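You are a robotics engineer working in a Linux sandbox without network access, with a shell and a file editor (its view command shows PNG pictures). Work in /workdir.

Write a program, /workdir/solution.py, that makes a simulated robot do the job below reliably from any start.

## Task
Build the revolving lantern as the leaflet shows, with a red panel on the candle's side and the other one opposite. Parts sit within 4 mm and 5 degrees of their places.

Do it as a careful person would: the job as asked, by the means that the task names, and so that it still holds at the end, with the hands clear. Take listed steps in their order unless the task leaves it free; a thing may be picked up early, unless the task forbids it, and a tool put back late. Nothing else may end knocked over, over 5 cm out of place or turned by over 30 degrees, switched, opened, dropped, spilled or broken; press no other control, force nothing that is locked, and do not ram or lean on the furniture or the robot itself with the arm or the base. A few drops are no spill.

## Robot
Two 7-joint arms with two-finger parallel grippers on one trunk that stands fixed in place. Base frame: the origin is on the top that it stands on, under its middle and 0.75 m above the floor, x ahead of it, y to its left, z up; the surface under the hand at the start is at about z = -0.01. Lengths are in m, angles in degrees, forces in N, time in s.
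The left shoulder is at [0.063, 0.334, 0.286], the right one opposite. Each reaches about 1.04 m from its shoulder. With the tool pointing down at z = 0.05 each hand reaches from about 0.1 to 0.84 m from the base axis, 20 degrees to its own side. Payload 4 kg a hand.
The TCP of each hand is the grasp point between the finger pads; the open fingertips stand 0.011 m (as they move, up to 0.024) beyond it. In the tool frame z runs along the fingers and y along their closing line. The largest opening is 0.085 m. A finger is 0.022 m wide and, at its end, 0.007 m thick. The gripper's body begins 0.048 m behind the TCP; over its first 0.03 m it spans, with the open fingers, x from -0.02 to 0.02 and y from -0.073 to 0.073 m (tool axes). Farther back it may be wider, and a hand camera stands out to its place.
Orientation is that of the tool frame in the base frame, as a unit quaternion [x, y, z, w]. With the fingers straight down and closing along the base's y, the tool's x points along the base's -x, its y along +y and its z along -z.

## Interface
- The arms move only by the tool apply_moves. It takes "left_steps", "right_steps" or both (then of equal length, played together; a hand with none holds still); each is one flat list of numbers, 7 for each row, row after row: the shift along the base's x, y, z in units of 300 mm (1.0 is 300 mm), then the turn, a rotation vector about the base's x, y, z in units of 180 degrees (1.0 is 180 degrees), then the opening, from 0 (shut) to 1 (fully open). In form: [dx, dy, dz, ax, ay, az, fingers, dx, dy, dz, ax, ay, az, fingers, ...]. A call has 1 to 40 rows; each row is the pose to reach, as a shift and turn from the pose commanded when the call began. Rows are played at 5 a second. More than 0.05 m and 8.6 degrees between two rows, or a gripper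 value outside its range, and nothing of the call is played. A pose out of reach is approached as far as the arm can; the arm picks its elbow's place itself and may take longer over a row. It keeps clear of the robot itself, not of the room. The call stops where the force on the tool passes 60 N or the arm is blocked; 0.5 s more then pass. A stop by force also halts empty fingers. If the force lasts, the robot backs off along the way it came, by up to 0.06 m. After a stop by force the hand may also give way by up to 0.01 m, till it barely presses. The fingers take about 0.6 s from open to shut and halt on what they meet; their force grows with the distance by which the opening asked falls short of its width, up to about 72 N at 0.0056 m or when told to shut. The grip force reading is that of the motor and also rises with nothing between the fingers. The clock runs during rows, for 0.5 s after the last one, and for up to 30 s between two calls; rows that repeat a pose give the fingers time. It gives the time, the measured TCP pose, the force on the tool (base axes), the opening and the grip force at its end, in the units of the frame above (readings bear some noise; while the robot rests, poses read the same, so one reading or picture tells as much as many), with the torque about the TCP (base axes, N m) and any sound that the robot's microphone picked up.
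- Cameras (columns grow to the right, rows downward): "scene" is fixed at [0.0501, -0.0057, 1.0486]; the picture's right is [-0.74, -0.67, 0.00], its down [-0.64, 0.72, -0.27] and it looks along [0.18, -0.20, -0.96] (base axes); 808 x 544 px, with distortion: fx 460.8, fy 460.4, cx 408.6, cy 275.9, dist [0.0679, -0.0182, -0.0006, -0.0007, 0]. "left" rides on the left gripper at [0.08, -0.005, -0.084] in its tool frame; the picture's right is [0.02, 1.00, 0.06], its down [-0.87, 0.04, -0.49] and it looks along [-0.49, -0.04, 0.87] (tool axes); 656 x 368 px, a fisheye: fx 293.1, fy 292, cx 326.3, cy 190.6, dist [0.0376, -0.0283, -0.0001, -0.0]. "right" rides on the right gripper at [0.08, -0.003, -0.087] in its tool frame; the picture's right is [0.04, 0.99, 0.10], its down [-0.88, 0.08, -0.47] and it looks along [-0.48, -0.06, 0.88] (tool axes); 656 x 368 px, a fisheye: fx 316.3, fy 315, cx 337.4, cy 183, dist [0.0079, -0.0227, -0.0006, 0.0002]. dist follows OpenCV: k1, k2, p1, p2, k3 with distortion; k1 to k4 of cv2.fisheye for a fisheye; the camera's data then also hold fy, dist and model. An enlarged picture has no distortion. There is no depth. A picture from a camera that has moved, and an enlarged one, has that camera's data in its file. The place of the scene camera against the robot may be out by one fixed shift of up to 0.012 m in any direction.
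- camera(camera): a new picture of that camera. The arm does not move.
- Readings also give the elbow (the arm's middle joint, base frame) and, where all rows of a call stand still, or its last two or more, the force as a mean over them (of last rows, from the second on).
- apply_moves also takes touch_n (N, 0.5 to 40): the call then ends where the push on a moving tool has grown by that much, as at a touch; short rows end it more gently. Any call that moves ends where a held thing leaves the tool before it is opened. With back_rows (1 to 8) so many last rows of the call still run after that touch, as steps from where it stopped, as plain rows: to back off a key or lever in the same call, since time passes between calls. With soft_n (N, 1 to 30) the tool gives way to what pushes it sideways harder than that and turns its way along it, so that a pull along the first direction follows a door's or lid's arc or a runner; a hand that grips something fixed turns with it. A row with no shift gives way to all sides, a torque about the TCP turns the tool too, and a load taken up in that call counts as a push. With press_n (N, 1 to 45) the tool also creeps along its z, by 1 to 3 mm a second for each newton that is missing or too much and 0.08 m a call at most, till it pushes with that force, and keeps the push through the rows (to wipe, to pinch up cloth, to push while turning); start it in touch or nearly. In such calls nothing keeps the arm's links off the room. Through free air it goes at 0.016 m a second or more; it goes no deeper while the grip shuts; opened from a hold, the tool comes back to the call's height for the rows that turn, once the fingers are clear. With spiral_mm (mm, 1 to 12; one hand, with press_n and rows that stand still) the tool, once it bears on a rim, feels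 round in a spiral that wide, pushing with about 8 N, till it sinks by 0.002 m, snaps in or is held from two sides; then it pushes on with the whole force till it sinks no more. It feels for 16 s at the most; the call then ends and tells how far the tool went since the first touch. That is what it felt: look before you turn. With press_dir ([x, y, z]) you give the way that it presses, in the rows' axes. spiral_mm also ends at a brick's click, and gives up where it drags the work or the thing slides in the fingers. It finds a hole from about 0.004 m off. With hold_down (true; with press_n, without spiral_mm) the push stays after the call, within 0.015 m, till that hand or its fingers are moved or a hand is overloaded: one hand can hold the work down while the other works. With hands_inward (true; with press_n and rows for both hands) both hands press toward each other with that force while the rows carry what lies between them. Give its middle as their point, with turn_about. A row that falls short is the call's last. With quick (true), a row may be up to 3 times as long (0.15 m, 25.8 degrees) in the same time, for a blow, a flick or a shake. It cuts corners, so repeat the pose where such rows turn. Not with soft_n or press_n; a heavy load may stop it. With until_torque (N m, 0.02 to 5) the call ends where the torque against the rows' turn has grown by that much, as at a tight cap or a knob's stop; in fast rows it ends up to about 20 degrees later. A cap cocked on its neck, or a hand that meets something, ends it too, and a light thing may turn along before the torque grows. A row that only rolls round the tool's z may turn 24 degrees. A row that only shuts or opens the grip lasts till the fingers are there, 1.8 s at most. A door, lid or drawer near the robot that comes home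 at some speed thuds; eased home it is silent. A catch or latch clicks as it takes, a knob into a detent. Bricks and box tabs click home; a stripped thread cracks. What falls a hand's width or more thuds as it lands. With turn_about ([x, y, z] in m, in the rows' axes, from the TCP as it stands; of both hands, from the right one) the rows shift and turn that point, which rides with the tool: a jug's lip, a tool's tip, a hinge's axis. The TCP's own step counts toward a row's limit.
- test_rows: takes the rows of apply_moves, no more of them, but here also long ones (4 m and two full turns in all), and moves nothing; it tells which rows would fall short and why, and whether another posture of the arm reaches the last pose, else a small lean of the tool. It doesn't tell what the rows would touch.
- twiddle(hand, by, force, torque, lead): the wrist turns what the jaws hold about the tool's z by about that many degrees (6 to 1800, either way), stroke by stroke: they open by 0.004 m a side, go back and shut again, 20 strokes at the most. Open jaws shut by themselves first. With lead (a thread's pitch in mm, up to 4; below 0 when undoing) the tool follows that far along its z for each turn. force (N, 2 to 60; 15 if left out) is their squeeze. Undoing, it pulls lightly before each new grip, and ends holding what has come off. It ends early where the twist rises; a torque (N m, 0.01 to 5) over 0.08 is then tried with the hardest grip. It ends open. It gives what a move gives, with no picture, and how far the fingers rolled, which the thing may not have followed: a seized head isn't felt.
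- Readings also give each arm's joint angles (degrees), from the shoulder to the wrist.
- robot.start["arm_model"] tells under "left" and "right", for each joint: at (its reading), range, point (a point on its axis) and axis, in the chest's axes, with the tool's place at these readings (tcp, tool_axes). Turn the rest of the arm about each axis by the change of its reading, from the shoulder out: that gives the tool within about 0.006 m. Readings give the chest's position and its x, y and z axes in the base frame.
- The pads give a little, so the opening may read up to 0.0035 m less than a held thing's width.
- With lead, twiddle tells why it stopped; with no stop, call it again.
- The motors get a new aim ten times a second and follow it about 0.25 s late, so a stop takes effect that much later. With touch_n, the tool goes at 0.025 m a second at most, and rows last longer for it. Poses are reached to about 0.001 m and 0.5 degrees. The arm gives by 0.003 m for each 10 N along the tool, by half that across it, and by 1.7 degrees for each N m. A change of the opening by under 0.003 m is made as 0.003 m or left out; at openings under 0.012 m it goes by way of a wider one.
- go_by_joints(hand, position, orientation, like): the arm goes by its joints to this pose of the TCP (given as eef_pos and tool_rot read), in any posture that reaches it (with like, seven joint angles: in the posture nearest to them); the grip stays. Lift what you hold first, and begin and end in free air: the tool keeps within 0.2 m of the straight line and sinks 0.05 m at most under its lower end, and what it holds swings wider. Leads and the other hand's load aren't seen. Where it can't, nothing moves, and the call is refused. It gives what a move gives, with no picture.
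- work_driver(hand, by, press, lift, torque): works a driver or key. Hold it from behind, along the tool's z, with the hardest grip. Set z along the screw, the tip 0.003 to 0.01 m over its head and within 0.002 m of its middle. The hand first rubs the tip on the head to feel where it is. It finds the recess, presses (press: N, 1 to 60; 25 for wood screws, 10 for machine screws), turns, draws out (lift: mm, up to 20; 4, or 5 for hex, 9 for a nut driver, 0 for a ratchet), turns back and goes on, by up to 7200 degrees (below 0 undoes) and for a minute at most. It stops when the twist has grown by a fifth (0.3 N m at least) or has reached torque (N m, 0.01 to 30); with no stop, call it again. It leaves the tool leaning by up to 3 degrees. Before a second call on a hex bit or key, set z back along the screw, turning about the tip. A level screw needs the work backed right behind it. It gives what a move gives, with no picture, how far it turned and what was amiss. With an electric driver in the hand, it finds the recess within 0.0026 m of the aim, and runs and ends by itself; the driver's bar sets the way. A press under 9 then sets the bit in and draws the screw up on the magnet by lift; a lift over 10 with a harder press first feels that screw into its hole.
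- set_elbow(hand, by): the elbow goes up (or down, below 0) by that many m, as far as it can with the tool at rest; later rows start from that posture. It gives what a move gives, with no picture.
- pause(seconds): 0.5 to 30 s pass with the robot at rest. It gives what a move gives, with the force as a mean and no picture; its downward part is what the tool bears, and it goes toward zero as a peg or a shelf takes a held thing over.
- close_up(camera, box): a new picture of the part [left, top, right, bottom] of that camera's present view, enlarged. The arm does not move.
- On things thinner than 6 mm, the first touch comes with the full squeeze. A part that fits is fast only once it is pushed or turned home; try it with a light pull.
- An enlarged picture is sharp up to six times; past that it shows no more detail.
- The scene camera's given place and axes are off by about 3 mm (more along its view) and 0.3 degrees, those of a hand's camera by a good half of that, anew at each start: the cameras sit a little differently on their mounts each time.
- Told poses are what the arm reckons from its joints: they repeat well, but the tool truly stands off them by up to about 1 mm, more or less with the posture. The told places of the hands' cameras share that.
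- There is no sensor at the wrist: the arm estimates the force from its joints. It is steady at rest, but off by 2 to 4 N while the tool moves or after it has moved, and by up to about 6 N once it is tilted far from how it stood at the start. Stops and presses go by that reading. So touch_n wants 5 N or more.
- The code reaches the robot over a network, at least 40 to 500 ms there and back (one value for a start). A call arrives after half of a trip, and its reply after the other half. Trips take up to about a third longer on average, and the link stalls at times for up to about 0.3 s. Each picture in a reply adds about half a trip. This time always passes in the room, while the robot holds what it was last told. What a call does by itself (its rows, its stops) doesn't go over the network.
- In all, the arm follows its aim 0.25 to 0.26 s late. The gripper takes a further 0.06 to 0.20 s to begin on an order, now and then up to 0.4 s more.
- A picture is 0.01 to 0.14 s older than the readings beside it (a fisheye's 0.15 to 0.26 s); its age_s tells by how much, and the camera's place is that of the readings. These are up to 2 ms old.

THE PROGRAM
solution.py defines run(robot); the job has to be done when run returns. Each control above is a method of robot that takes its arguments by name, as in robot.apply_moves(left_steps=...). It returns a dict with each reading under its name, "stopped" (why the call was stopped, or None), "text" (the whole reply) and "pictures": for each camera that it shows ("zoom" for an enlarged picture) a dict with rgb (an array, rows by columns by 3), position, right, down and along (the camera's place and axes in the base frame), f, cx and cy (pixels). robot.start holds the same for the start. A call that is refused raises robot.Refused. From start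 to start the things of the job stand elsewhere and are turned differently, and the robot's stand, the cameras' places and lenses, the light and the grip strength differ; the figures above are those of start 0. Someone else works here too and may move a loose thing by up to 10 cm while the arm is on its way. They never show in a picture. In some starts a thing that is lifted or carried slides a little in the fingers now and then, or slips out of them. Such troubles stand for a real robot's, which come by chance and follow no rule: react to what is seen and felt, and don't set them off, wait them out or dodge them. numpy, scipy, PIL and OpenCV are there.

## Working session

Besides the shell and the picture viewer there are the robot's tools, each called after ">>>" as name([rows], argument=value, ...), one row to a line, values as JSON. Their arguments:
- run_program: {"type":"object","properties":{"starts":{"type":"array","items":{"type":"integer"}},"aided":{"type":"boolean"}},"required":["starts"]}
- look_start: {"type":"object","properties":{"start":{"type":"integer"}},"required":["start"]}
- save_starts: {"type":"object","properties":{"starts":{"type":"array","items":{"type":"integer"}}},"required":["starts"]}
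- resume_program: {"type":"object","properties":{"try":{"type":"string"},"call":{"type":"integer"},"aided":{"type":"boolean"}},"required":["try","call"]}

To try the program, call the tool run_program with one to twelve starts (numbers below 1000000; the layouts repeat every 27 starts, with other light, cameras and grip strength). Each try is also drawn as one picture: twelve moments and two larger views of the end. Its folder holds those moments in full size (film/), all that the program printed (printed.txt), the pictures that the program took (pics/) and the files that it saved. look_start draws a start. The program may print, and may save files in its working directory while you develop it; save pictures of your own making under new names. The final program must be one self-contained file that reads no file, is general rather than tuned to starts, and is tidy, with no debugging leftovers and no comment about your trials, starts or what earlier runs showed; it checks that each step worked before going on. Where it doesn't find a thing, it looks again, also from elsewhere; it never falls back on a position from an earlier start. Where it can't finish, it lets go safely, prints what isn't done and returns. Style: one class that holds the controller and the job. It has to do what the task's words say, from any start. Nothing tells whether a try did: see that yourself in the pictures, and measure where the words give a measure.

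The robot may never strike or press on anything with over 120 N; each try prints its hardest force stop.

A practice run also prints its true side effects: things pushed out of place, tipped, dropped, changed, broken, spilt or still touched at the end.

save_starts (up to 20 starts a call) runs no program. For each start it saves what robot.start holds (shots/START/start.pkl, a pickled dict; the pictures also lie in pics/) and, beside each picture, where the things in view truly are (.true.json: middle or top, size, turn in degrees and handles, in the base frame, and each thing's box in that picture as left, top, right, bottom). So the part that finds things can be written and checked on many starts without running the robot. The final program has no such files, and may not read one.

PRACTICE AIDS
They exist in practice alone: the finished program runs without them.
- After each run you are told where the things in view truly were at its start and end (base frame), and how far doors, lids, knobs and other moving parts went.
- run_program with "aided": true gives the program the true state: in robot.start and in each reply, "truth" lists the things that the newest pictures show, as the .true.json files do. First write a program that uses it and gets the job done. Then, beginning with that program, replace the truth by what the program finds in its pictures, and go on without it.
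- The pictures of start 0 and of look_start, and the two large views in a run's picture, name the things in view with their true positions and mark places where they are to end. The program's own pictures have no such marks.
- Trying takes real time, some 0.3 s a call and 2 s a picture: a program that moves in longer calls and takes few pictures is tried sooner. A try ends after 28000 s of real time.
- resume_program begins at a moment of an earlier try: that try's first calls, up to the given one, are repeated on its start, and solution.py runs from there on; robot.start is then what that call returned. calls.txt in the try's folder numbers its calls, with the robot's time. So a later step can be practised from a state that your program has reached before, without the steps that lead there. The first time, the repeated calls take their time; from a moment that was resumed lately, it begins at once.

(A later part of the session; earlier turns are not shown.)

```bash
cd /workdir; sed -n 1,520p solution.py
```

```text
"""Builds the revolving lantern: spindle and candle, drum, posts, panels, crown.

Every part has a small model of edges and solids. The hand cameras find a part by its colour,
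and fitting the model's edges to an enlarged picture gives its pose, on the table or in the hand.
"""
import itertools
from contextlib import contextmanager, suppress
from functools import partial
from types import SimpleNamespace

import cv2
import numpy as np
from scipy.linalg import block_diag
from scipy.spatial.transform import Rotation

MM = 0.001
DEG = np.pi / 180
HANDS = ("left", "right")
OTHER = {"left": "right", "right": "left"}
QUADRANTS = ((1, 1), (-1, 1), (-1, -1), (1, -1))


# ---------------------------------------------------------------- poses (4 x 4 matrices)

def shift(x=0.0, y=0.0, z=0.0):
    pose = np.eye(4)
    pose[:3, 3] = x, y, z
    return pose


def turn(axis, angle):
    """A turn about the axis "x", "y" or "z"."""
    i, j = {"x": (1, 2), "y": (2, 0), "z": (0, 1)}[axis]
    pose = np.eye(4)
    pose[i, i] = pose[j, j] = np.cos(angle)
    pose[j, i] = np.sin(angle)
    pose[i, j] = -pose[j, i]
    return pose


def inverse(pose):
    back = np.eye(4)
    back[:3, :3] = pose[:3, :3].T
    back[:3, 3] = -pose[:3, 3] @ pose[:3, :3]
    return back


def apply(pose, points):
    return np.asarray(points) @ pose[:3, :3].T + pose[:3, 3]


def nudged(pose, step):
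    """The pose shifted by step[:3] and turned about its own origin by step[3:], in base axes."""
    moved = pose.copy()
    moved[:3, :3] = Rotation.from_rotvec(step[3:]).as_matrix() @ pose[:3, :3]
    moved[:3, 3] += step[:3]
    return moved


def step_between(start, end):
    spin = Rotation.from_matrix(end[:3, :3] @ start[:3, :3].T).as_rotvec()
    return np.r_[end[:3, 3] - start[:3, 3], spin]


def heading(pose):
    return np.arctan2(pose[1, 0], pose[0, 0])


def lean(pose):
    """The angle between the pose's z and the z of the frame that it is given in."""
    return np.arccos(np.clip(pose[2, 2], -1, 1))


def upright(pose):
    return lean(pose) < 3 * DEG


def unit(vectors):
    return vectors / np.maximum(np.linalg.norm(vectors, axis=-1, keepdims=True), 1e-12)


def widened(points):
    return 1.4 * points - 0.4 * points.mean(0)


def ramp(value, zero, one):
    return np.clip((value - zero) / (one - zero), 0, 1)


# ---------------------------------------------------------------- models of the parts (mm)
# An edge point is (x, y, z, its direction, radius); with a radius it stands for the outline of a
# rod round that line. A solid is (its middle, its half sizes, 1 for an upright cylinder or 0 for a box).

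CORNER = 56.1       # the posts' places, from the middle of the base
CUP = 21            # the candle cup's place along the base's x
DECK = 28           # the height of the base and of the post rack


def line(start, end, pitch=3.0, radius=0.0):
    start, end = np.array(start, float), np.array(end, float)
    count = max(2, int(np.linalg.norm(end - start) / pitch))
    places = start + (end - start) * (np.arange(count)[:, None] + 0.75) / (count + 0.5)
    return np.c_[places, np.tile([*unit(end - start), radius], (count, 1))]


def rectangle(half_x, half_y, z, x=0, y=0, pitch=3.0):
    corners = [(x + i * half_x, y + j * half_y, z) for i, j in QUADRANTS]
    return np.vstack([line(corners[k - 1], corners[k], pitch) for k in range(4)])


def uprights(half_x, half_y, low, high, pitch=3.0):
    return np.vstack([line((i * half_x, j * half_y, low), (i * half_x, j * half_y, high), pitch) for i, j in QUADRANTS])


def circle(radius, z, x=0, pitch=1.5, rounding=0.0):
    angle = np.linspace(0, 2 * np.pi, int(2 * np.pi * radius / pitch), endpoint=False)
    cos, sin, one = np.cos(angle), np.sin(angle), np.ones_like(angle)
    return np.c_[x + (radius - rounding) * cos, (radius - rounding) * sin, (z - rounding) * one,
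                 sin, -cos, 0 * one, rounding * one]


def rod(radius, low, high, pitch=1.5):
    return np.vstack([line((0, 0, low), (0, 0, high), pitch, side * radius) for side in (1, -1)])


def flower(y, z):
    """The outlines of the eight petals that are printed on a panel."""
    petal = np.array([(0, 0, 6), (5.2, 0, 17.5), (0, 0, 28), (-5.2, 0, 17.5)])
    petals = [apply(shift(0, y, z) @ turn("y", angle * DEG), petal) for angle in range(0, 360, 45)]
    return np.vstack([line(corners[k - 1], corners[k], 3.5) for corners in petals for k in range(4)])


def box(half_x, half_y, low, high, x=0, y=0):
    return [x, y, (low + high) / 2, half_x, half_y, (high - low) / 2, 0]


def cylinder(radius, low, high, x=0, y=0):
    return [x, y, (low + high) / 2, radius, radius, (high - low) / 2, 1]


def scaled(model, factor):
    return {"edges": model["edges"] * (factor, factor, factor, 1, 1, 1, factor),
            "solids": model["solids"] * (*[factor] * 6, 1)}


def make_solids(*solids):
    return np.array(solids) * (*[MM] * 6, 1)


def make_model(edges, solids):
    return scaled({"edges": np.vstack(edges), "solids": np.array(solids)}, MM)


def joined(model, other, pose):
    """The model together with another one that stands on it, turned by whole right angles."""
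    edges, solids = other["edges"].copy(), other["solids"].copy()
    edges[:, :3], edges[:, 3:6] = apply(pose, edges[:, :3]), edges[:, 3:6] @ pose[:3, :3].T
    solids[:, :3], solids[:, 3:6] = apply(pose, solids[:, :3]), solids[:, 3:6] @ np.abs(pose[:3, :3].T)
    return {"edges": np.vstack([model["edges"], edges]), "solids": np.vstack([model["solids"], solids])}


def bounds(model, count=2):
    """The corners of the box round a model, or a grid of more points in it."""
    middles, halves = model["solids"][:, :3], model["solids"][:, 3:6]
    ticks = np.linspace((middles - halves).min(0), (middles + halves).max(0), count)
    return np.array(list(itertools.product(*ticks.T)))


def distances(points, bodies):
    """How far each point is from the nearest of the bodies, pairs of solids and pose; below 0 inside one."""
    least = np.full(len(points), np.inf)
    for solids, pose in bodies:
        away = np.abs(apply(inverse(pose), points)[:, None] - solids[:, :3])
        is_round = solids[:, 6] > 0
        away[:, is_round, 0], away[:, is_round, 1] = np.hypot(away[:, is_round, 0], away[:, is_round, 1]), 0
        away -= solids[:, 3:6]
        least = np.minimum(least, (np.linalg.norm(np.maximum(away, 0), axis=2) + np.minimum(away.max(2), 0)).min(1))
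    return least


MODELS = {
    "base": make_model(
        [rectangle(75, 75, DECK), rectangle(75, 75, 0, pitch=8), circle(5.5, DECK),
         circle(10.4, DECK + 10, CUP), circle(7.45, DECK + 8.7, CUP),
         *(rectangle(5.8, 5.8, DECK, i * CORNER, j * CORNER, 2.5) for i, j in QUADRANTS)],
        [box(75, 75, 0, DECK), cylinder(10.4, DECK, DECK + 8.7, CUP)]),
    "post rack": make_model(
        [rectangle(125, 30, DECK, pitch=2), rectangle(125, 30, 0, pitch=6)],
        [box(125, 30, 0, DECK)]),
    "panel rack": make_model(
        [rectangle(65, 80, 24, pitch=2), rectangle(65, 80, 0, pitch=6)],
        [box(65, 80, 0, 24)]),
    "candle": make_model(
        [rod(7, 1, 30.5, 1), circle(7, 0, pitch=1), circle(7, 31.6, pitch=1), rod(0.6, 32, 35, 0.5)],
        [cylinder(7, 0, 31.6), cylinder(0.6, 31.6, 35.5)]),
    "spindle": make_model(
        [rod(8, 1, 18, 1), circle(8, 0, pitch=1), rod(2, 24, 64, 2), rod(5, -19, -1),
         circle(5, -20.4, pitch=0.8), circle(3.6, -22, pitch=0.8)],
        [cylinder(3.6, -22, 0), cylinder(5, -20.4, 22), cylinder(8, 0, 19), cylinder(2, 22, 70)]),
    "drum": make_model(
        [circle(36, 0, pitch=2), circle(36, 32, pitch=3), rod(36, 2, 30, 3), rod(7, 37, 50, 1),
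         circle(7, 54, pitch=1, rounding=3)],
        [cylinder(36, 0, 32), cylinder(7, 32, 51), cylinder(4, 51, 54)]),
    "post": make_model(
        [uprights(9, 9, 0, 110, 5), uprights(9, 2.4, 0, 104, 8), uprights(2.4, 9, 0, 104, 8),
         uprights(4, 4, 111, 119, 2), uprights(5.5, 5.5, -19, 0, 2), rectangle(2, 2, 125, pitch=1.2),
         *(line((9 * i, 9 * j, z), (x * i, y * j, z), 1.1)
           for i, j in QUADRANTS for x, y in ((9, 4.4), (4.4, 9)) for z in (0, 110))],
        [box(5.5, 5.5, -22, 0), box(9, 9, 0, 110), box(4, 4, 110, 119), box(2, 2, 119, 125)]),
    "panel": make_model(
        [rectangle(51, 1.8, 108), rectangle(51, 1.8, 0), uprights(51, 1.8, 0, 108), flower(0.3, 54), flower(-0.3, 54),
         *(line((x, -1.2, z), (x, 1.2, z), 0.3) for x in (-51, 51) for z in (0, 108))],
        [box(51, 0.3, 0, 108), box(51, 1.8, 0, 6), box(51, 1.8, 102, 108),
         *(box(3, 1.8, 0, 108, x) for x in (48, -48))]),
    "panel's top bar": make_model(
        [*(line((16 * i, 1.6 * j, 108), (50 * i, 1.6 * j, 108), 2) for i, j in QUADRANTS),
         *(line((x, -1.1, 108), (x, 1.1, 108), 0.3) for x in (-51, -45, 45, 51))],
        [box(51, 1.6, 102, 108)]),
    "crown": make_model(
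        [rectangle(72, 72, 8), rectangle(72, 72, 0, pitch=6),
         *(rectangle(20, 20, 8, 26 * i, 26 * j, 4) for i, j in QUADRANTS),
         *(rectangle(5, 5, 8, i * CORNER, j * CORNER, 2.5) for i, j in QUADRANTS)],
        [*(box(72, half, 0, 8, y=at) for half, at in ((13, -59), (6, 0), (13, 59))),
         *(box(half, 72, 0, 8, x=at) for half, at in ((13, -59), (6, 0), (13, 59))), cylinder(11.7, 8, 40)]),
}

# The light side faces of the fully open finger pads, in the tool frame.
PADS = make_model([*(line((11, side * y, -24), (11, side * y, 4), 1.5) for side in (1, -1) for y in (44, 49.1)),
                   *(line((11, side * 44.8, z), (11, side * 48.3, z), 0.3) for side in (1, -1) for z in (-26.5, 7.6))],
                  [box(11, 2.5, -26.5, 7.6, y=side * 46.55) for side in (1, -1)])

# How each kind of part is handled (mm): the width that is gripped, the height on the part down to which
# the pads reach, the heights over its seat at which it first meets it and from which the seat guides it,
# and in how many turns it looks the same.
HANDLING = {
    kind: SimpleNamespace(width=width * MM, pad_end=pad_end * MM, entry=entry * MM, guided=guided * MM, symmetry=turns)
    for kind, (width, pad_end, entry, guided, turns) in {
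        "candle": (14, 13.5, 10, 5.5, 24), "spindle": (4, 46, 22, 12, 24), "drum": (14, 38.5, 37, 5, 24),
        "post": (18, 86, 22, 12, 4), "panel": (3.6, 84, 125, 14, 2), "crown": (23.5, 13, 15, 5, 4)}.items()}

# Where a part that has fallen over can be taken from the side (mm): its width there, and heights on it.
SIDE_HOLDS = {"candle": (14, (-1.5,)), "spindle": (16, (9,)), "post": (18, (14, 34, 54)), "panel": (3.6, (30, 50))}

TABLE, WARM, RED, GOLD, WHITE = range(5)


def colouring(period, colour, inside, outside):
    """How a thing looks on the table: the same every `period` degrees; probes (x, y, z, colour) on and round it."""
    probes = [np.c_[edge[:, :3] * MM, np.full(len(edge), shade)]
              for shade, edges in ((colour, inside), (TABLE, outside)) for edge in edges]
    return period, np.vstack(probes)


COLOURINGS = {
    "base": colouring(90, RED, [rectangle(68, 68, DECK, pitch=30), rectangle(36, 36, DECK, pitch=24)],
                      [rectangle(92, 92, 14, pitch=36)]),
    "post rack": colouring(180, WARM, [rectangle(118, 23, DECK, pitch=22)],
                           [rectangle(140, 45, 14, pitch=40),
                            *(line((x, -30, DECK), (x, 30, DECK), 10) for x in (-142, 142))]),
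    "panel rack": colouring(180, WARM, [rectangle(59, 73, 24, pitch=22)], [rectangle(80, 95, 12, pitch=28)]),
    "crown": colouring(90, RED, [rectangle(59, 59, 8, pitch=20)],
                       [rectangle(84, 84, 4, pitch=40),
                        *(rectangle(8, 8, 4, 28 * i, 28 * j, 16) for i, j in QUADRANTS)]),
    "drum": colouring(0, GOLD, [circle(28, 33, pitch=10), circle(16, 33, pitch=10)], [circle(54, 16, pitch=18)]),
    "candle": colouring(0, WHITE, [circle(3.5, 32, pitch=2.7)], [circle(15, 26, pitch=9), circle(26, 16, pitch=14)]),
}


# ---------------------------------------------------------------- pictures

WORK_AREA = ((-0.2, 0.68), (-0.92, 0.8))


def camera_pose(picture):
    pose = shift(*picture["position"])
    pose[:3, :3] = Rotation.from_matrix(np.c_[picture["right"], picture["down"], picture["along"]]).as_matrix()
    return pose


def fisheye_pixels(lens, camera, points):
    """About where the points lie in the whole picture of a hand's camera."""
    local = apply(inverse(camera), points)
    angle = np.arctan2(np.hypot(local[:, 0], local[:, 1]), local[:, 2])
    return unit(local[:, :2]) * angle[:, None] * lens["f"] + (lens["cx"], lens["cy"])


def make_view(picture, camera):
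    """An undistorted picture with its camera's pose."""
    image = cv2.GaussianBlur(picture["rgb"].astype(np.float32), (0, 0), 0.9)
    return {"image": image, "camera": camera, "f": picture["f"],
            "centre": np.array([picture["cx"], picture["cy"]])}


def project(view, points):
    local = apply(inverse(view["camera"]), points)
    return local[..., :2] / np.maximum(local[..., 2:], MM) * view["f"] + view["centre"]


def in_frame(view, pixels, margin=3):
    return ((pixels > margin) & (pixels < np.array(view["image"].shape[1::-1]) - 1 - margin)).all(-1)


def hidden(points, eye, solids, shrink=0.15 * MM):
    """Which points the solids hide from the eye; all in one frame."""
    start = points[:, None] - solids[:, :3]
    ray = (eye - points)[:, None] + 1e-12
    half = solids[:, 3:6] - shrink
    ends = np.stack([(-half - start) / ray, (half - start) / ray])
    enter, leave = ends.min(0).max(-1), ends.max(0).min(-1)
    a = (ray[..., :2] ** 2).sum(-1)
    b = (ray[..., :2] * start[..., :2]).sum(-1)
    root = np.sqrt(np.maximum(b * b - a * ((start[..., :2] ** 2).sum(-1) - half[:, 0] ** 2), 0))
    is_round = solids[:, 6] > 0
    enter = np.where(is_round, np.maximum(enter, (-b - root) / a), enter)
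    leave = np.where(is_round, np.minimum(leave, (-b + root) / a), leave)
    return (np.maximum(enter, 0) < np.minimum(leave, 1)).any(1)


def in_sight(points, eye, bodies):
    """Which points none of the bodies hides from the eye."""
    seen = np.ones(len(points), bool)
    for solids, pose in bodies:
        back = inverse(pose)
        seen[seen] = ~hidden(apply(back, points[seen]), apply(back, eye), solids)
    return seen


def visible_edges(model, pose, eye, bodies=()):
    """Points and directions, in the base frame, of the model's edges and outlines as the eye sees them."""
    points, along, radius = model["edges"][:, :3], model["edges"][:, 3:6], model["edges"][:, 6:7]
    to_eye = apply(inverse(pose), eye) - points
    to_eye -= (to_eye * along).sum(1, keepdims=True) * along
    sine = np.minimum(np.abs(radius) / np.linalg.norm(to_eye, axis=1, keepdims=True), 1)
    to_eye = unit(to_eye)
    points = points + np.abs(radius) * sine * to_eye + radius * np.sqrt(1 - sine ** 2) * np.cross(along, to_eye)
    points = apply(pose, points)
    seen = in_sight(points, eye, [(model["solids"], pose), *bodies])
    return points[seen], along[seen] @ pose[:3, :3].T


def edges_in_view(view, model, pose, bodies):
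    """The visible edge points, with their pixels and their normals in the picture."""
    points, along = visible_edges(model, pose, view["camera"][:3, 3], [*view["fingers"], *bodies])
    pixels = project(view, points)
    tangent = project(view, points + 0.1 * MM * along) - pixels
    depth = apply(inverse(view["camera"]), points)[:, 2]
    keep = in_frame(view, pixels) & (np.linalg.norm(tangent, axis=1) * depth > 0.008 * MM * view["f"])
    return points[keep], pixels[keep], unit(tangent[keep])[:, ::-1] * (1, -1)


def rarity(normals):
    """Weights by which the few edges of a rare direction count against the many of a common one."""
    weights = (normals @ np.linalg.inv(normals.T @ normals / len(normals) + 0.06 * np.eye(2)) * normals).sum(1) ** 0.75
    return weights / weights.sum()


def edge_maps(view, reach):
    """For eight directions, how near each pixel is to an edge of that direction: 1 on it, 0 at `reach` pixels."""
    if "edge_distance" not in view:
        dx = cv2.Sobel(view["image"], -1, 1, 0, scale=0.125)
        dy = cv2.Sobel(view["image"], -1, 0, 1, scale=0.125)
        xx, yy, xy = (dx * dx).sum(2), (dy * dy).sum(2), (dx * dy).sum(2)
        angle = 0.5 * np.arctan2(2 * xy, xx - yy)
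        strength = np.sqrt(xx + yy)
        floor = max(2.0, 2.0 * np.percentile(strength, 40))
        crest = cv2.Canny((50 * strength * np.cos(angle)).astype(np.int16),
                          (50 * strength * np.sin(angle)).astype(np.int16),
                          50 * floor, 90 * floor, L2gradient=True) > 0
        view["edge_distance"] = np.stack([
            cv2.distanceTransform((~(crest & (np.abs(np.cos(angle - k * np.pi / 8)) > 0.94))).astype(np.uint8),
                                  cv2.DIST_L2, 3) for k in range(8)])
    return np.maximum(1 - view["edge_distance"] / reach, 0)


def slide(view, model, poses, bodies, radius, axes=((1, 0, 0), (0, 1, 0)), keep=3):
    """Shifts each pose over a grid along two axes; gives those whose edges lie best on the picture's."""
    pixel = np.linalg.norm(apply(poses[0], bounds(model).mean(0)) - view["camera"][:3, 3]) / view["f"]
    pitch = np.clip(radius / 14, 1.5 * pixel, max(1.5 * pixel, 2.5 * MM))
    maps = edge_maps(view, 1.5 + 1.2 * pitch / pixel)
    ticks = pitch * np.arange(-np.ceil(radius / pitch), np.ceil(radius / pitch) + 1)
    offsets = np.array(list(itertools.product(ticks, ticks))) @ np.array(axes, float)
    found = []
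    for pose in poses:
        points, _, normals = edges_in_view(view, model, pose, bodies)
        if len(points) < 10:
            continue
        some = np.searchsorted(np.cumsum(rarity(normals)), np.arange(0.0025, 1, 0.005))
        direction = np.rint(np.arctan2(normals[some, 1], normals[some, 0]) * 8 / np.pi).astype(int) % 8
        pixels = project(view, points[some] + offsets[:, None])
        inside = in_frame(view, pixels, 1)
        column, row = np.moveaxis(np.rint(pixels).astype(int) * inside[..., None], -1, 0)
        score = (maps[direction, row, column] * inside).mean(1).reshape(len(ticks), -1).astype(np.float32)
        for i in np.flatnonzero(score == cv2.dilate(score, np.ones((3, 3)))):
            found.append((score.flat[i], shift(*offsets[i]) @ pose))
    return [pose for _, pose in sorted(found, key=lambda pair: -pair[0])[:keep]]


def edge_offsets(view, pixels, normals, reach):
    """For each edge point, the way along its normal to the likeliest edge of the picture, and a weight."""
    across = np.arange(-np.ceil(reach) - 2, np.ceil(reach) + 3)
    at = pixels[:, None] + across[:, None] * normals[:, None]
    along = normals[:, None, ::-1] * (1, -1)
    profiles = np.stack([cv2.remap(view["image"], (at + aside * along).astype(np.float32), None, cv2.INTER_LINEAR,
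                                   borderMode=cv2.BORDER_REPLICATE) for aside in (-1.5, 0, 1.5)])
    slope = np.linalg.norm((profiles[:, :, 2:] - profiles[:, :, :-2]).mean(0), axis=2) / 2
    before, here, after = slope[:, :-2], slope[:, 1:-1], slope[:, 2:]
    askew = np.linalg.norm(profiles[2] - profiles[0], axis=2)[:, 2:-2] / 3 / (here + 0.5)
    places = across[2:-2] + 0.5 * (after - before) / np.maximum(2 * here - before - after, 1e-6)
    crest = ((here >= before) & (here > after) & (here > 1.5)) * ramp(askew, 0.55, 0.3)
    merit = crest * np.sqrt(np.minimum(here, 25)) * np.exp(-1.5 * (across[2:-2] / reach) ** 2)
    best = np.arange(len(pixels)), merit.argmax(1)
    return np.where(crest[best], places[best], 0), crest[best] * ramp(here[best], 1.0, 5.0)


def edge_equations(view, model, pose, bodies, reach):
    """A row for each edge point in view: how shift, turn and size move it, its offset, its weight and its rarity."""
    points, pixels, normals = edges_in_view(view, model, pose, bodies)
    if len(points) < 10:
        return np.zeros((0, 10))
    local = apply(inverse(view["camera"]), points)
    push = np.c_[normals, -(normals * local[:, :2]).sum(1) / local[:, 2]]
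    push = push @ view["camera"][:3, :3].T * view["f"] / local[:, 2:]
    arm = points - pose[:3, 3]
    return np.column_stack([push, np.cross(arm, push), (arm * push).sum(1), *edge_offsets(view, pixels, normals, reach),
                            rarity(normals) * len(points)])


def fit(views, model, pose, bodies, spread, expected=None, reach=5.0):
    """Fits the model's edges to those of the pictures, starting from `pose`.

    `spread` is how far shift (3), turn (3) and size (1) may be off the `expected` pose, as standard
    deviations or as a covariance; several pictures may also disagree a little about the place. Gives the
    pose, the size against the model's, and the share of edge points that lie on an edge of their picture.
    """
    expected = pose if expected is None else expected
    spread = np.asarray(spread, float)
    size, share, asides = 1.0, 0.0, np.zeros((len(views), 3))
    covariance = block_diag(np.diag(spread ** 2) if spread.ndim == 1 else spread,
                            np.eye(asides.size) * (0.5 * MM) ** 2 * (len(views) > 1))
    stiffness = np.linalg.inv(covariance + 1e-12 * np.eye(len(covariance)))
    for span in (*np.geomspace(max(reach, 2.5), 2.5, 4), 2.0, 2.0):
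        tables = [edge_equations(view, scaled(model, size), shift(*aside) @ pose, bodies, span)
                  for view, aside in zip(views, asides)]
        rows = np.vstack(tables)
        if not len(rows):
            return pose, size, 0.0
        jacobian = np.c_[rows[:, :7], block_diag(*(table[:, :3] for table in tables))]
        offset, weight, worth = rows[:, 7:].T
        drift = np.r_[step_between(expected, pose), np.log(size), asides.ravel()]
        step = np.zeros_like(drift)
        for width in np.geomspace(span / 2, max(span / 6, 0.5), 5):
            trust = 0.5 * weight / (1 + ((offset - jacobian @ step) / width) ** 2) ** 2
            step = np.linalg.solve(jacobian.T @ (trust[:, None] * jacobian) + stiffness,
                                   jacobian.T @ (trust * offset) - stiffness @ drift)
        pose, size, asides = nudged(pose, step[:6]), size * np.exp(step[6]), asides + step[7:].reshape(-1, 3)
        share = np.average(np.minimum(2 * weight, 1) * ramp(np.abs(offset - jacobian @ step), 1.6, 0.6), weights=worth)
    return pose, size, share


def match(view, model, poses, bodies, spread, radius, axes=((1, 0, 0), (0, 1, 0))):
    """The best fit within `radius` of one of the poses; the first of them is the expected one."""
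    starts = itertools.product([poses[0], *slide(view, model, poses, bodies, radius, axes)], (4, 12))
    fits = [fit([view], model, start, bodies, spread, poses[0], reach) for start, reach in starts]
    return max(fits, key=lambda result: result[2])


def colour_maps(view):
    """How much each pixel looks like TABLE, WARM, RED, GOLD and WHITE."""
    if "colours" not in view:
        red, green, blue = np.moveaxis(view["image"] + 3, -1, 0)
        warmth = np.log(2 * red / (green + blue))
        warmth -= np.median(warmth[warmth <= max(-0.12, np.percentile(warmth, 20))])
        redness = (red - green) / np.maximum(red - np.minimum(green, blue), 1)
        lustre = red / cv2.medianBlur(np.minimum(red, 255).astype(np.uint8), 61)
        view["colours"] = [ramp(warmth, 0.26, 0.14), ramp(warmth, 0.25, 0.4),
                           ramp(warmth, 0.35, 0.55) * ramp(redness, 0.53, 0.68),
                           ramp(warmth, 0.28, 0.42) * ramp(redness, 0.7, 0.55),
                           ramp(lustre, 1.15, 1.4) * ramp(np.minimum(green, blue) / red, 0.68, 0.78)]
    return view["colours"]


def colour_peaks(view, probes, poses, keep=3, pitch=4 * MM):
    """Shifts each pose over the work area; gives (score, pose) where the probes' colours match best."""
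    cells = np.dstack(np.meshgrid(*(np.arange(low, high, pitch) for low, high in WORK_AREA), [0.0], indexing="ij"))
    best, chosen, levels = np.zeros(cells.shape[:2], np.float32), np.zeros(cells.shape[:2], int), {}
    for index, pose in enumerate(poses):
        sums = np.zeros((2, *best.shape), np.float32)
        steps = np.rint(apply(pose, probes[:, :3]) / pitch).astype(int)
        for (i, j, k), colour in zip(steps, probes[:, 3].astype(int)):
            if (k, colour) not in levels:
                pixels = project(view, cells + (0, 0, k * pitch)).astype(np.float32)
                levels[k, colour] = cv2.remap(colour_maps(view)[colour], pixels, None, cv2.INTER_LINEAR,
                                              borderValue=0.5)
            sums[min(colour, 1)] += np.roll(levels[k, colour], (-i, -j), (0, 1))
        score = sums.prod(0) / np.bincount(probes[:, 3] != TABLE).prod()
        chosen[score > best] = index
        best = np.maximum(best, score)
    peaks = []
    for _ in range(keep):
        cell = np.unravel_index(cv2.blur(best, (3, 3)).argmax(), best.shape)
        peaks.append((best[cell], shift(*cells[cell]) @ poses[chosen[cell]]))
        best[np.linalg.norm(cells - cells[cell], axis=2) < 0.025] = 0
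    return peaks


def strange_pixels(view, table, blocks, bodies):
    """How little each pixel looks like the bare top that it should show, and the height of that top.

    The tops are the table's and those of the blocks; where another body is expected, the height is 1.
    """
    def paint(corners, margin, label):
        corners = corners + margin * np.sign(corners - corners.mean(0)) * (1, 1, 0)
        if (apply(inverse(view["camera"]), corners)[:, 2] > 0).any():
            pixels = np.clip(project(view, corners), -9999, 9999).astype(np.int32)
            cv2.fillConvexPoly(labels, cv2.convexHull(pixels), label)

    labels = np.ones(view["image"].shape[:2], np.uint8)
    for index, (solids, pose) in enumerate([*blocks, *bodies, *view["fingers"]]):
        for solid in solids:
            outline = circle(1, 0, pitch=0.4)[:, :2] if solid[6] else QUADRANTS
```

```bash
cd /workdir; sed -n 521,990p solution.py
```

```text
            corners = apply(pose, solid[:3] + solid[3:6] * [(x, y, z) for x, y in outline for z in (-1, 1)])
            paint(corners, 2 * MM, 0)
            if index < len(blocks) and not solid[6]:
                paint(corners[1::2], -2 * MM, index + 2)
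    colours, tint = colour_maps(view), np.log(view["image"] + 8)
    strange = np.maximum(1 - colours[TABLE], colours[WHITE])
    for top in (labels == label for label in np.unique(labels) if label > 1):
        usual = np.median(tint[top], axis=0)
        change, leeway = tint[top] - usual, 0.15 * np.ptp(usual) ** 2 + 0.03
        strange[top] = np.maximum(ramp(np.ptp(change, axis=1), leeway, 2 * leeway),
                                  ramp(np.abs(change.mean(1)), 0.25, 0.5))
    heights = np.array([1, table, *(table + solids[0, 2] + solids[0, 5] for solids, _ in blocks)], np.float32)
    return np.dstack([strange, heights[labels]])


def forerunners(rows):
    """For each row, how many of those before it round to the same whole numbers."""
    groups = np.unique(np.rint(rows).astype(int), axis=0, return_inverse=True)[1].ravel()
    return np.argsort(np.argsort(groups, kind="stable")) - np.searchsorted(np.sort(groups), groups)


def stray_poses(views, model, spot, blocks, bodies, random, keep=30, pitch=3 * MM):
    """Poses near a spot in which the model best fills the space where the pictures show something strange."""
    origin = spot - (0.18, 0.18, pitch)
    cells = origin + pitch * np.stack(np.mgrid[:121, :121, :66], -1)
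    evidence = np.zeros(cells.shape[:3], np.float32)
    for view in views:
        pixels = project(view, cells).astype(np.float32).reshape(len(cells), -1, 2)
        strange, level = cv2.remap(strange_pixels(view, spot[2], blocks, bodies), pixels, None, cv2.INTER_NEAREST,
                                   borderValue=(0, 1)).reshape(*evidence.shape, 2).transpose(3, 0, 1, 2)
        evidence += (3 * strange - 2) * (cells[..., 2] > level) / len(views)
    evidence = np.pad(np.maximum(evidence, -0.3)[1:-1, 1:-1, 1:-1], 1, constant_values=-0.5)

    grid = bounds(model, 14)
    middle, half = grid.mean(0), np.ptp(grid, axis=0) / 2
    inside = grid[(np.abs(grid[:, None] - model["solids"][:, :3]) < 0.9 * model["solids"][:, 3:6]).all(2).any(1)]
    rim = np.insert(rectangle(1, 1, 0, pitch=0.4)[:, :2], half.argmin(), 0, axis=1) * (half + 7 * MM)
    probes = np.vstack([random.choice(inside, 50) - middle, rim])

    def merit(places, turns):
        index = np.rint((probes @ turns.inv().as_matrix() + (places - origin)[:, None]) / pitch).astype(int)
        values = evidence.flat[np.ravel_multi_index(index.T, evidence.shape, mode="clip")]
        return values[:50].mean(0) - 0.8 * np.maximum(values[50:], 0).mean(0)

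    count, likely = 60000, np.maximum(evidence.ravel(), 1e-4).astype(float) ** 3
    places = random.choice(cells.reshape(-1, 3), count, p=likely / likely.sum())
    turns = (Rotation.from_rotvec(random.normal(size=(count, 3)) * random.choice((0.03, 0.2, 0.7), (count, 1)))
             * Rotation.from_euler("xz", np.c_[random.choice((0, 90, 90), count), random.uniform(0, 360, count)] * DEG))
    for step in np.geomspace(6 * MM, 1.5 * MM, 30):
        merits = merit(places, turns)
        best = np.argsort(-merits)
        best = best[forerunners(np.c_[places / 0.012, turns.as_matrix()[:, :, 2] / 0.35][best]) == 0]
        best = best[np.argsort(0.1 * np.log1p(forerunners(places[best] / 0.05)) - merits[best])[:300]]
        jitter = random.normal(size=(6 * len(best), 6)) * step
        jitter[:len(best)] = 0
        places = places[np.tile(best, 6)] + jitter[:, :3]
        turns = Rotation.from_rotvec(jitter[:, 3:] / half.max()) * turns[np.tile(best, 6)]
    return [nudged(np.eye(4), step) @ shift(*-middle) for step in np.c_[places, turns.as_rotvec()][:keep]]


def standoffs(model, pose, table, bodies):
    """The model's edge points, how high each is over the table, and how far from anything."""
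    points, radii = apply(pose, model["edges"][:, :3]), np.abs(model["edges"][:, 6]) * np.sin(lean(pose))
    return points, points[:, 2] - table - radii, np.minimum(points[:, 2] - table, distances(points, bodies)) - radii


def unrest(model, pose, table, bodies):
    """How far a thing at this pose is from resting: 0 if it does, more if it floats, is sunk in or would tip."""
    points, heights, rooms = standoffs(model, pose, table, bodies)
    feet = cv2.convexHull((points[rooms < max(rooms.min(), 0) + 3 * MM, :2] / MM).astype(np.float32))
    overhang = -cv2.pointPolygonTest(feet, (points[:, :2].mean(0) / MM).tolist(), True) * MM
    return (ramp(rooms.min(), 3 * MM, 0.015) + ramp(heights.min(), -2 * MM, -0.01)
            + ramp((rooms < -2 * MM).mean(), 0.2, 0.7) + 0.25 * ramp(overhang, 2 * MM, 6 * MM))


def level_poses(model, pose, table, bodies):
    """The poses near this one in which the model stands or lies level on what is under it."""
    middle = bounds(model).mean(0)
    lying = turn("z", np.arctan2(pose[1, 2], pose[0, 2])) @ turn("y", np.pi / 2) @ turn("z", np.pi / 2)
    for attitude in (turn("z", heading(pose)), lying):
        level = shift(*apply(pose, middle)) @ shift(z=0.02) @ attitude @ shift(*-middle)
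        for _ in range(6):
            level[2, 3] -= standoffs(model, level, table, bodies)[2].min()
        yield level


def find_stray(views, model, spot, blocks, bodies, guesses=()):
    """Finds a thing that has fallen near a spot on the table: (how well it fits the pictures, its pose)."""
    random, middle, screens = np.random.default_rng(0), shift(*bounds(model).mean(0)), [*blocks, *bodies]
    poses, best = [*guesses, *stray_poses(views, model, spot, blocks, bodies, random)], (0.0, shift(*spot))
    for step in (3 * MM, 2 * MM, 0):
        starts = [(pose, False) for pose in poses]
        starts += [(level, True) for pose in poses for level in level_poses(model, pose, spot[2], blocks)]
        for start, is_level in starts:
            spread = [0.01, 0.01, 0.7 * MM, 0, 0, 0.2, 0] if is_level else [0.01] * 3 + [0.2] * 3 + [0]
            near = [body for body in screens if distances(apply(start, bounds(model)), [body]).min() < 0.08]
            pose, _, share = fit(views, model, start, near, spread, reach=random.uniform(5, 20))
            merit = share * (1 + 0.08 * is_level)
            if merit > best[0]:
                seen = sum(len(edges_in_view(view, model, pose, screens)[0]) for view in views)
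                whole = sum(len(visible_edges(model, pose, view["camera"][:3, 3])[0]) for view in views)
                merit = merit * min(1, 0.3 + seen / whole) - 0.3 * unrest(model, pose, spot[2], screens)
                best = max(best, (merit, pose), key=lambda pair: pair[0])
        flips = [best[1] @ middle @ turn(axis, angle * DEG)
                 for axis, angle in (("z", 0), ("x", 180), ("z", 30), ("z", -30), ("y", 180), ("y", 90))]
        poses = [nudged(flip, random.normal(size=6) * step * (1, 1, 1, 12, 12, 12)) @ inverse(middle)
                 for flip in 3 * flips]
    return best
# ---------------------------------------------------------------- the arms

SIDES = {"left": 1, "right": -1}
SHOULDERS = {hand: np.array([0.06, 0.33 * side, 0.286]) for hand, side in SIDES.items()}
UPPER_ARM, FOREARM, WRIST = 0.4208, 0.3144, 0.3095
JOINT_SIGNS = {"left": np.array([-1, 1, 1, 1, 1, 1, 1]), "right": np.array([1, 1, -1, 1, -1, 1, -1])}
JOINT_RANGE = np.array([(-175, -126, -175, 12, -175, -117, -175), (175, 126, 175, 145, 175, 117, 175)]) * DEG
FULL_OPENING, SCOOP_OPENING = 0.085, 0.034
DOWN = turn("y", np.pi)
SIGHT_LINE = turn("y", -15 * DEG)       # in the tool frame, the middle of what the fingers leave free to see

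# The arms' columns and the camera mast; the back of the table, where the leaflet leans; and past its near edge.
STAND = (make_solids(*(cylinder(radius, low, 340, 60, y) for y in (330, -330) for radius, low in ((58, 0), (74, 220))),
                     cylinder(49, -15, 30), cylinder(40, 30, 80), box(115, 31, 78, 115, -41),
                     box(85, 30, 115, 300, -70), box(185, 35, 115, 1000, -220)), np.eye(4))
BACK = (make_solids(*(box(300, 900, 0, top, 700 + 0.7 * top) for top in range(60, 301, 40))), np.eye(4))
OFF_TABLE = (make_solids(*(box(150, 100, -30, -15, -205, y) for y in range(-800, 801, 200))), np.eye(4))


def posture(hand, tool):
    """The joint angles for a tool pose, with the elbow straight up."""
    wrist = tool[:3, 3] - WRIST * tool[:3, 2] - SHOULDERS[hand]
    span = np.linalg.norm(wrist)
    bend = np.arccos(np.clip((span ** 2 - UPPER_ARM ** 2 - FOREARM ** 2) / (2 * UPPER_ARM * FOREARM), -1, 1))
    swing = np.arctan2(wrist[1], wrist[0])
    stoop = np.arccos(wrist[2] / span) - np.arctan2(FOREARM * np.sin(bend), UPPER_ARM + FOREARM * np.cos(bend))
    rest = (turn("z", swing) @ turn("y", stoop + bend)).T @ tool @ turn("z", np.pi)
    return np.array([swing, stoop, 0, bend, np.arctan2(rest[1, 2], rest[0, 2]), lean(rest),
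                     np.arctan2(rest[2, 1], -rest[2, 0])])


def joint_readings(hand, tool):
    """The posture for a tool pose as the robot tells it."""
    return posture(hand, tool) * JOINT_SIGNS[hand] / DEG


def links(hand, joints):
    """The poses of elbow, wrist and tool for these joint angles."""
    turns = [turn(axis, angle) for axis, angle in zip("zyzyzyz", joints)]
    elbow = shift(*SHOULDERS[hand]) @ turns[0] @ turns[1] @ turns[2] @ shift(z=UPPER_ARM)
    wrist = elbow @ turns[3] @ shift(z=FOREARM)
    return elbow, wrist, wrist @ turns[4] @ turns[5] @ turns[6] @ turn("z", np.pi) @ shift(z=WRIST)


def strain(hand, tool):
    """0 for a pose that the arm takes with ease, more near the ends of its joints, infinite out of reach."""
    joints = posture(hand, tool)
    margin = np.minimum(joints - JOINT_RANGE[0], JOINT_RANGE[1] - joints)
    ample = np.array([40, 20, 20, 14, 40, 14, 40]) * DEG
    return np.inf if margin.min() < 2.5 * DEG else (ramp(margin, ample, 0) ** 2).sum()


def joint_path(hand, start, end, count):
    """The poses that the tool passes when the arm goes by its joints."""
    return [links(hand, joints)[2] for joints in np.linspace(posture(hand, start), posture(hand, end), count)]


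def level_paths(hand, start, end):
    """Ways across, as close poses, on which the tool turns about the vertical and tilts no more than it has to."""
    way = (end - start)[:3, 3]
    least = np.angle(complex(*end[:2, 1]) / complex(*start[:2, 1]))
    for spin, bow in itertools.product((least, least - np.copysign(2 * np.pi, least)), (0, 0.07, 0.14, -0.07)):
        tilt = step_between(start, turn("z", -spin) @ end)[3:]
        count = max((np.linalg.norm(way) + 2 * abs(bow)) / 0.025, (abs(spin) + np.linalg.norm(tilt)) / (5 * DEG))
        path = [nudged(nudged(start, np.r_[bow * np.sin(np.pi * part), 0, 0, part * tilt]),
                       part * np.r_[way, 0, 0, spin]) for part in np.linspace(0, 1, int(count) + 2)]
        jumps = np.diff([posture(hand, pose) for pose in path], axis=0)
        if np.abs(jumps).max() < 16 * DEG and np.isfinite(sum(strain(hand, pose) for pose in path[1:-1])):
            yield path


def fingertips(opening):
    """How far the fingertips stand beyond the TCP."""
    return (24 - 13 * (opening / FULL_OPENING) ** 2.3) * MM


def finger_solids(opening):
    """What the fingers hide from the hand's camera, in the tool frame."""
    half, tip = opening / 2 / MM, fingertips(opening) / MM
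    return make_solids(
        *(box(11.5, 4, tip - 38, tip, y=side * (half + 4)) for side in (1, -1)),
        *(box(8, 4, tip - 38, tip - 5, y=side * (half + 10)) for side in (1, -1)),
        *(box(19, 22, tip - 90, tip - 36, y=side * (half + 22)) for side in (1, -1)))


def arm_balls(hand, tool, opening):
    """Balls (x, y, z, radius) that stand for the gripper and its arm."""
    half, tip = opening / 2 / MM, fingertips(opening) / MM
    finger = [(x, half + 4, tip - 3.5 - 7.5 * k, 4) for x in (-7.5, 0, 7.5) for k in range(5)]
    finger += [(0, half + 7, tip - z, 6.5) for z in (14, 23, 32)] + [(60, 22, -156, 28)]
    finger += [(x, y, z, 7) for x in (-13, 0, 13) for y, z in np.linspace((half + 8, tip - 45), (13, -70), 5)]
    finger += [(x, y, z, 12) for x in (-7, 7) for y, z in
               (*np.linspace((half + 16, tip - 47), (49 + 0.28 * half, -64), 4), (46, -82))]
    body = [(81, 0, -101, 23), (-45, 0, -104, 21), *((0, 0, -z, 44) for z in range(115, 320, 40))]
    balls = np.vstack([finger, np.array(finger) * (1, -1, 1, 1), body]) * MM
    elbow, wrist, _ = links(hand, posture(hand, tool))
    limbs = np.vstack([np.linspace(wrist[:3, 3], elbow[:3, 3], 7), np.linspace(elbow[:3, 3], SHOULDERS[hand], 9)[1:6]])
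    return np.vstack([np.c_[apply(tool, balls[:, :3]), balls[:, 3]], np.c_[limbs, np.full(len(limbs), 0.058)]])


def clearance(balls, bodies):
    """The least distance between the balls and the bodies; below 0 where they overlap."""
    return (distances(balls[:, :3], bodies) - balls[:, 3]).min()


def gap(balls, others):
    """The room between the balls of two arms, less a margin that grows with their size."""
    return (np.linalg.norm(balls[:, None, :3] - others[:, :3], axis=2) - 1.15 * (balls[:, 3:] + others[:, 3])).min()


def backed_off(tool, part, distance):
    """Where the tool comes from: straight above a part that is upright, else from along its own axis."""
    return shift(z=distance) @ tool if upright(part) else tool @ shift(z=-distance)


def pressing(yaw, tilt):
    """The tool pose in which the shut fingers bear on the origin from above."""
    return turn("z", yaw) @ DOWN @ turn("y", tilt) @ shift(np.sign(tilt) * 9 * MM, 0, 1.5 * MM - fingertips(0))


def grips(kind, size, standing):
    """The tool poses, in a part's frame, in which it can be held, each with a cost.

    The tool may lean about the fingers' closing line, which brings near and far places into reach,
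    and lets it stand up a part that lies.
    """
    handling = HANDLING[kind]
    tilts = (0, 12, -12, 24, -24, 36, -36, 46, -46, 54, -54) if standing else (36, -36, 46, -46, 56, -56)
    for tilt in np.array(tilts) * DEG:
        aside = (10 if standing else -3) * MM * np.sin(tilt)
        height = handling.pad_end * size + 11 * MM * abs(np.sin(tilt)) - aside * np.sin(tilt)
        grip = shift(z=height) @ DOWN @ turn("y", tilt) @ shift(aside, 0, -fingertips(handling.width * size))
        cost = 3 * (tilt - 7 * DEG) ** 2
        yield cost, grip
        if kind == "panel" and tilt:
            yield cost + 1, shift(np.sign(tilt) * 17 * MM) @ grip
        if kind == "crown":
            yield from ((cost, turn("z", yaw * DEG) @ grip) for yaw in (30, 60))


def side_grips(kind, size):
    """The tool poses, in a part's frame, that take it by its lower half and leave its top to the other hand."""
    width, heights = SIDE_HOLDS[kind]
    for height, side in itertools.product(heights, (1, -1)):
        across = shift(z=height * MM * size) @ turn("y", side * np.pi / 2)
        tips = shift(z=-fingertips(width * MM * size))
        if kind == "panel":
            for tilt in np.array([0, 20, 35, 50]) * DEG:
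                yield tilt, across @ shift(z=-43 * MM * size) @ turn("y", side * tilt) @ shift(z=4 * MM) @ tips
            continue
        for tilt, short in itertools.product(np.array([0, 12, -12, 24, -24]) * DEG, (2.5, 5)):
            depth = (width / 2 * size - short - 11 * abs(np.sin(tilt))) * MM
            if depth > 1.5 * MM:
                yield 8 * tilt ** 2 + 0.6 * short, across @ turn("y", tilt) @ shift(z=depth) @ tips


def scoops(size):
    """The ways to get a pad under a raised edge of a panel that lies with its y up, and tip it about the edge across.

    Gives, in the panel's frame, the tool's pose under the edge, the tipped panel's pose, and the grip on it.
    """
    half_x, half_y, half_z = np.ptp(bounds(MODELS["panel"]), axis=0) / 2 * size
    choices = (0, 90, -90), range(-36, 37, 12), (0, 180), (20, 30, 40, 50), (10, 16)
    for edge, along, roll, angle, depth in itertools.product(*choices):
        half = half_x if edge else half_z
        near = shift(z=half_z) @ turn("y", edge * DEG) @ shift(along * MM, 0, -half)
        grip, tip = shift(z=depth * MM - fingertips(0)) @ turn("z", roll * DEG), turn("x", angle * DEG)
        under = near @ shift(y=-half_y) @ tip @ shift(y=SCOOP_OPENING / 2 - 1.5 * MM) @ grip
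        tipped = near @ shift(z=2 * half + 0.012 * np.sin(angle * DEG)) @ tip @ shift(z=-2 * half) @ inverse(near)
        yield (angle / 40) ** 2 + 30 / depth, under, tipped, near @ grip


# ---------------------------------------------------------------- the job

FREE_AIR = 0.2          # over the table, above every part
SURVEY = ((0.23, 0.42), (0.23, 0.14), (0.23, -0.14), (0.23, -0.42))
SECOND_SURVEY = tuple((x, y) for y in (-0.66, -0.4, -0.13, 0.13, 0.4, 0.62) for x in (0.1, 0.4))
ROLLS = range(0, 360, 30)
PECKS = ((0, 0), (0.8, 0), (-0.8, 0), (0, 0.7), (0, -0.7), (1.6, 0), (-1.6, 0),      # mm beside a seat
         (1, 0.8), (-1, 0.8), (-1, -0.8), (1, -0.8), (2.5, 0), (-2.5, 0), (0, 1.6), (0, -1.6),
         (3.6, 0), (-3.6, 0), (5, 0), (-5, 0))
PLAY = 0.016            # how much wider than a part the fingers open for it
BLOCKED = 10            # the risk of a path that runs into something
GOOD_SHARE = 0.45       # of a model's edge points, for a thing to count as seen


def feasible(options):
    """Of the options, which begin with their cost, those that can be done, the cheapest first."""
    return sorted((option for option in options if np.isfinite(option[0])), key=lambda option: option[0])


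def cheapest(options, trouble):
    """What follows the cost in the cheapest option."""
    if not feasible(options):
        raise RuntimeError(trouble)
    return feasible(options)[0][1:]


def kind_of(name):
    """Things that are alike bear a number: "post 3" is a post, and "red panel 1" a panel."""
    return name.split()[-2] if name[-1].isdigit() else name


class LanternBuilder:
    """Controls the two arms and builds the lantern.

    `things` tells for each name its kind, its holder (None for the table, a hand, or another
    thing) and its pose in that holder's frame; a lost part is left out. A step that did not work raises RuntimeError.
    """

    def __init__(self, robot):
        self.robot = robot
        self.readings = dict(robot.start)
        self.aim = {hand: self.tool(hand) for hand in HANDS}
        self.opening = {hand: FULL_OPENING for hand in HANDS}
        self.lens = {hand: robot.start["pictures"][hand] for hand in HANDS}
        self.told_mount = {hand: inverse(self.aim[hand]) @ camera_pose(self.lens[hand]) for hand in HANDS}
        self.mount = dict(self.told_mount)
        self.rest = {hand: shift(0.28, 0.62 * side, 0.36) @ turn("z", np.pi) @ DOWN for hand, side in SIDES.items()}
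        self.size = 1.0
        self.table = -0.006
        self.things = {}
        self.homes = {}
        self.last_seen = {}
        self.sorted_racks = set()
        self.rack_offset = np.eye(4)
        self.steady_hand = None
        self.random = np.random.default_rng(0)
        self.variety = 0

    # ---- what is known

    def tool(self, hand):
        pose = shift(*self.readings[f"{hand}_eef_pos"])
        pose[:3, :3] = Rotation.from_quat(self.readings[f"{hand}_tool_rot"]).as_matrix()
        return pose

    def width(self, hand):
        return max(self.readings[f"{hand}_gripper_width"], 0.0)

    def note(self, name, holder, pose, side_width=None):
        """`side_width` is the gripped width of a part that is not held by its top."""
        self.things[name] = SimpleNamespace(kind=kind_of(name), holder=holder, pose=pose, first_pose=pose,
                                            side_width=side_width)

    def lose(self, name, trouble):
        self.last_seen[name] = self.where(name)
        del self.things[name]
        raise RuntimeError(trouble)

    def held_by(self, holder):
        return [name for name, thing in self.things.items() if thing.holder == holder]

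    def where(self, name):
        if name is None or name in HANDS:
            return self.aim.get(name, np.eye(4))
        return self.where(self.things[name].holder) @ self.things[name].pose

    def home(self, name):
        """Where a part stood at first; in a rack, wherever that rack is now."""
        return self.where(self.homes[name].holder) @ self.homes[name].pose

    def model(self, kind):
        return scaled(MODELS[kind], self.size)

    def whole(self, name):
        """The model of a thing with all that stands in it; what stands loosely in a rack only hides its edges."""
        own = model = self.model(kind_of(name))
        parts = [(part.kind, part.pose) for part in map(self.things.get, self.held_by(name))]
        if name not in self.sorted_racks:
            parts += [(name.split()[0], seat) for seat in self.rack_seats(name)]
        for kind, pose in parts:
            model = joined(model, self.model(kind), pose)
        return model if name == "base" else {**model, "edges": own["edges"]}

    def seat(self, x, y, z, yaw=0.0):
        """A pose given in the models' millimetres, turned about the holder's middle."""
        return turn("z", yaw) @ shift(*np.array([x, y, z]) * MM * self.size)

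    def bodies(self, *but):
        """The solids of all things but the named ones and what these hold."""
        return [(self.model(thing.kind)["solids"], self.where(name)) for name, thing in self.things.items()
                if name not in but and thing.holder not in but]

    def load(self, hand, count=2):
        """The corners of what the hand holds, or more points of it, in the tool frame."""
        return np.vstack([np.zeros((0, 3)), *(apply(self.things[name].pose, bounds(self.whole(name), count))
                                              for name in self.held_by(hand))])

    # ---- planning

    def way_out(self, tool, load, *but):
        """The poses that lift fingers and load into free air: up, then away from an arm's column if one is near."""
        lowest = apply(tool, np.vstack([load, (0, 0, fingertips(0))]))[:, 2].min()
        free = shift(z=max(0.0, self.table + FREE_AIR - lowest)) @ tool
        away = min(((tool[:3, 3] - shoulder) * (1, 1, 0) for shoulder in SHOULDERS.values()), key=np.linalg.norm)
        if np.linalg.norm(away) > 0.145:
            return [free]
        heights = np.arange(self.table + FREE_AIR, self.table, -0.01)
        bodies = [(solids + (0, 0, 0, 0.11, 0.11, 0, 0), pose) for solids, pose in self.bodies(*HANDS, *but)]
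        crowded = (z for z in heights if clearance(np.array([[*tool[:2, 3], z, 0.02]]), bodies) < 0)
        top = next(crowded, self.table + 0.02)
        return [shift(z=max(0.0, top - lowest)) @ tool, shift(*(0.15 * unit(away) - away)) @ free]

    def raised(self, hand, tool):
        return self.way_out(tool, self.load(hand))[-1]

    def obstacles(self, *but):
        return [*self.bodies(*but), STAND, (np.array([box(2, 2, -1, 0)]), shift(z=self.table))]

    def free_hands(self):
        return [hand for hand in HANDS if hand != self.steady_hand]

    def cost(self, hand, tools, opening, obstacles, other_arm=None):
        """How awkward these tool poses are for the arm, give or take `variety`; infinite if one can't be taken."""
        total, other = sum(strain(hand, tool) for tool in tools), OTHER[hand]
        if np.isinf(total):
            return total
        if other_arm is None:
            other_tool = self.aim[other] if other == self.steady_hand else self.rest[other]
            other_arm = arm_balls(other, other_tool, self.width(other))
        for tool in tools:
            balls = arm_balls(hand, tool, opening)
            room = min(clearance(balls, obstacles), gap(balls, other_arm))
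            if room < 0:
                return np.inf
            total += 8 * ramp(room, 0.025, 0) ** 2 + 30 * max(0.0, -clearance(balls, [BACK]))
        return total / len(tools) + self.variety * self.random.random()

    def best_turn(self, hand, name, pose, grip, side_width=None):
        """Of the turns in which a part at this pose looks the same, the easiest for this grip: (cost, turn)."""
        kind, obstacles, options = kind_of(name), self.obstacles(name), []
        corners, width = bounds(self.model(kind)), side_width or self.top_width(name)
        for angle in np.linspace(0, 2 * np.pi, HANDLING[kind].symmetry, endpoint=False):
            low = pose @ turn("z", angle) @ grip
            hover = backed_off(low, pose, 0.035)
            tools = [low, hover, *self.way_out(hover, apply(inverse(grip), corners), name)]
            cost = self.cost(hand, tools, width + PLAY, obstacles)
            if np.isfinite(cost):
                unseen = 1 - in_sight(apply(pose, corners), (hover @ self.mount[hand])[:3, 3], obstacles).mean()
                way = np.abs(posture(hand, low) - posture(hand, self.aim[hand])).max()
                shutting = self.cost(hand, [low], width, obstacles)
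                cost += 0.2 * shutting + 4 * unseen ** 3 + 0.06 * way + 10 * low[2, 1] ** 2
            options.append((cost, angle))
        cost, angle = min(options)
        return cost, turn("z", angle)

    def top_width(self, name):
        return HANDLING[kind_of(name)].width * self.size

    def plan_grips(self, name, goal):
        """The ways to take a part by its top and set it down at the goal, the easiest first: (cost, hand, grip)."""
        pose, plans = self.where(name), []
        standing = lean(pose) < 60 * DEG or self.things[name].holder
        for hand, (cost, grip) in itertools.product(self.free_hands(), grips(kind_of(name), self.size, standing)):
            taking, spin = self.best_turn(hand, name, pose, grip)
            if np.isfinite(taking):
                with self.keeping_steady(None):
                    plans.append((cost + taking + self.best_turn(hand, name, goal, grip)[0], hand, spin @ grip))
        return feasible(plans)

    def plan_side_grips(self, name):
```

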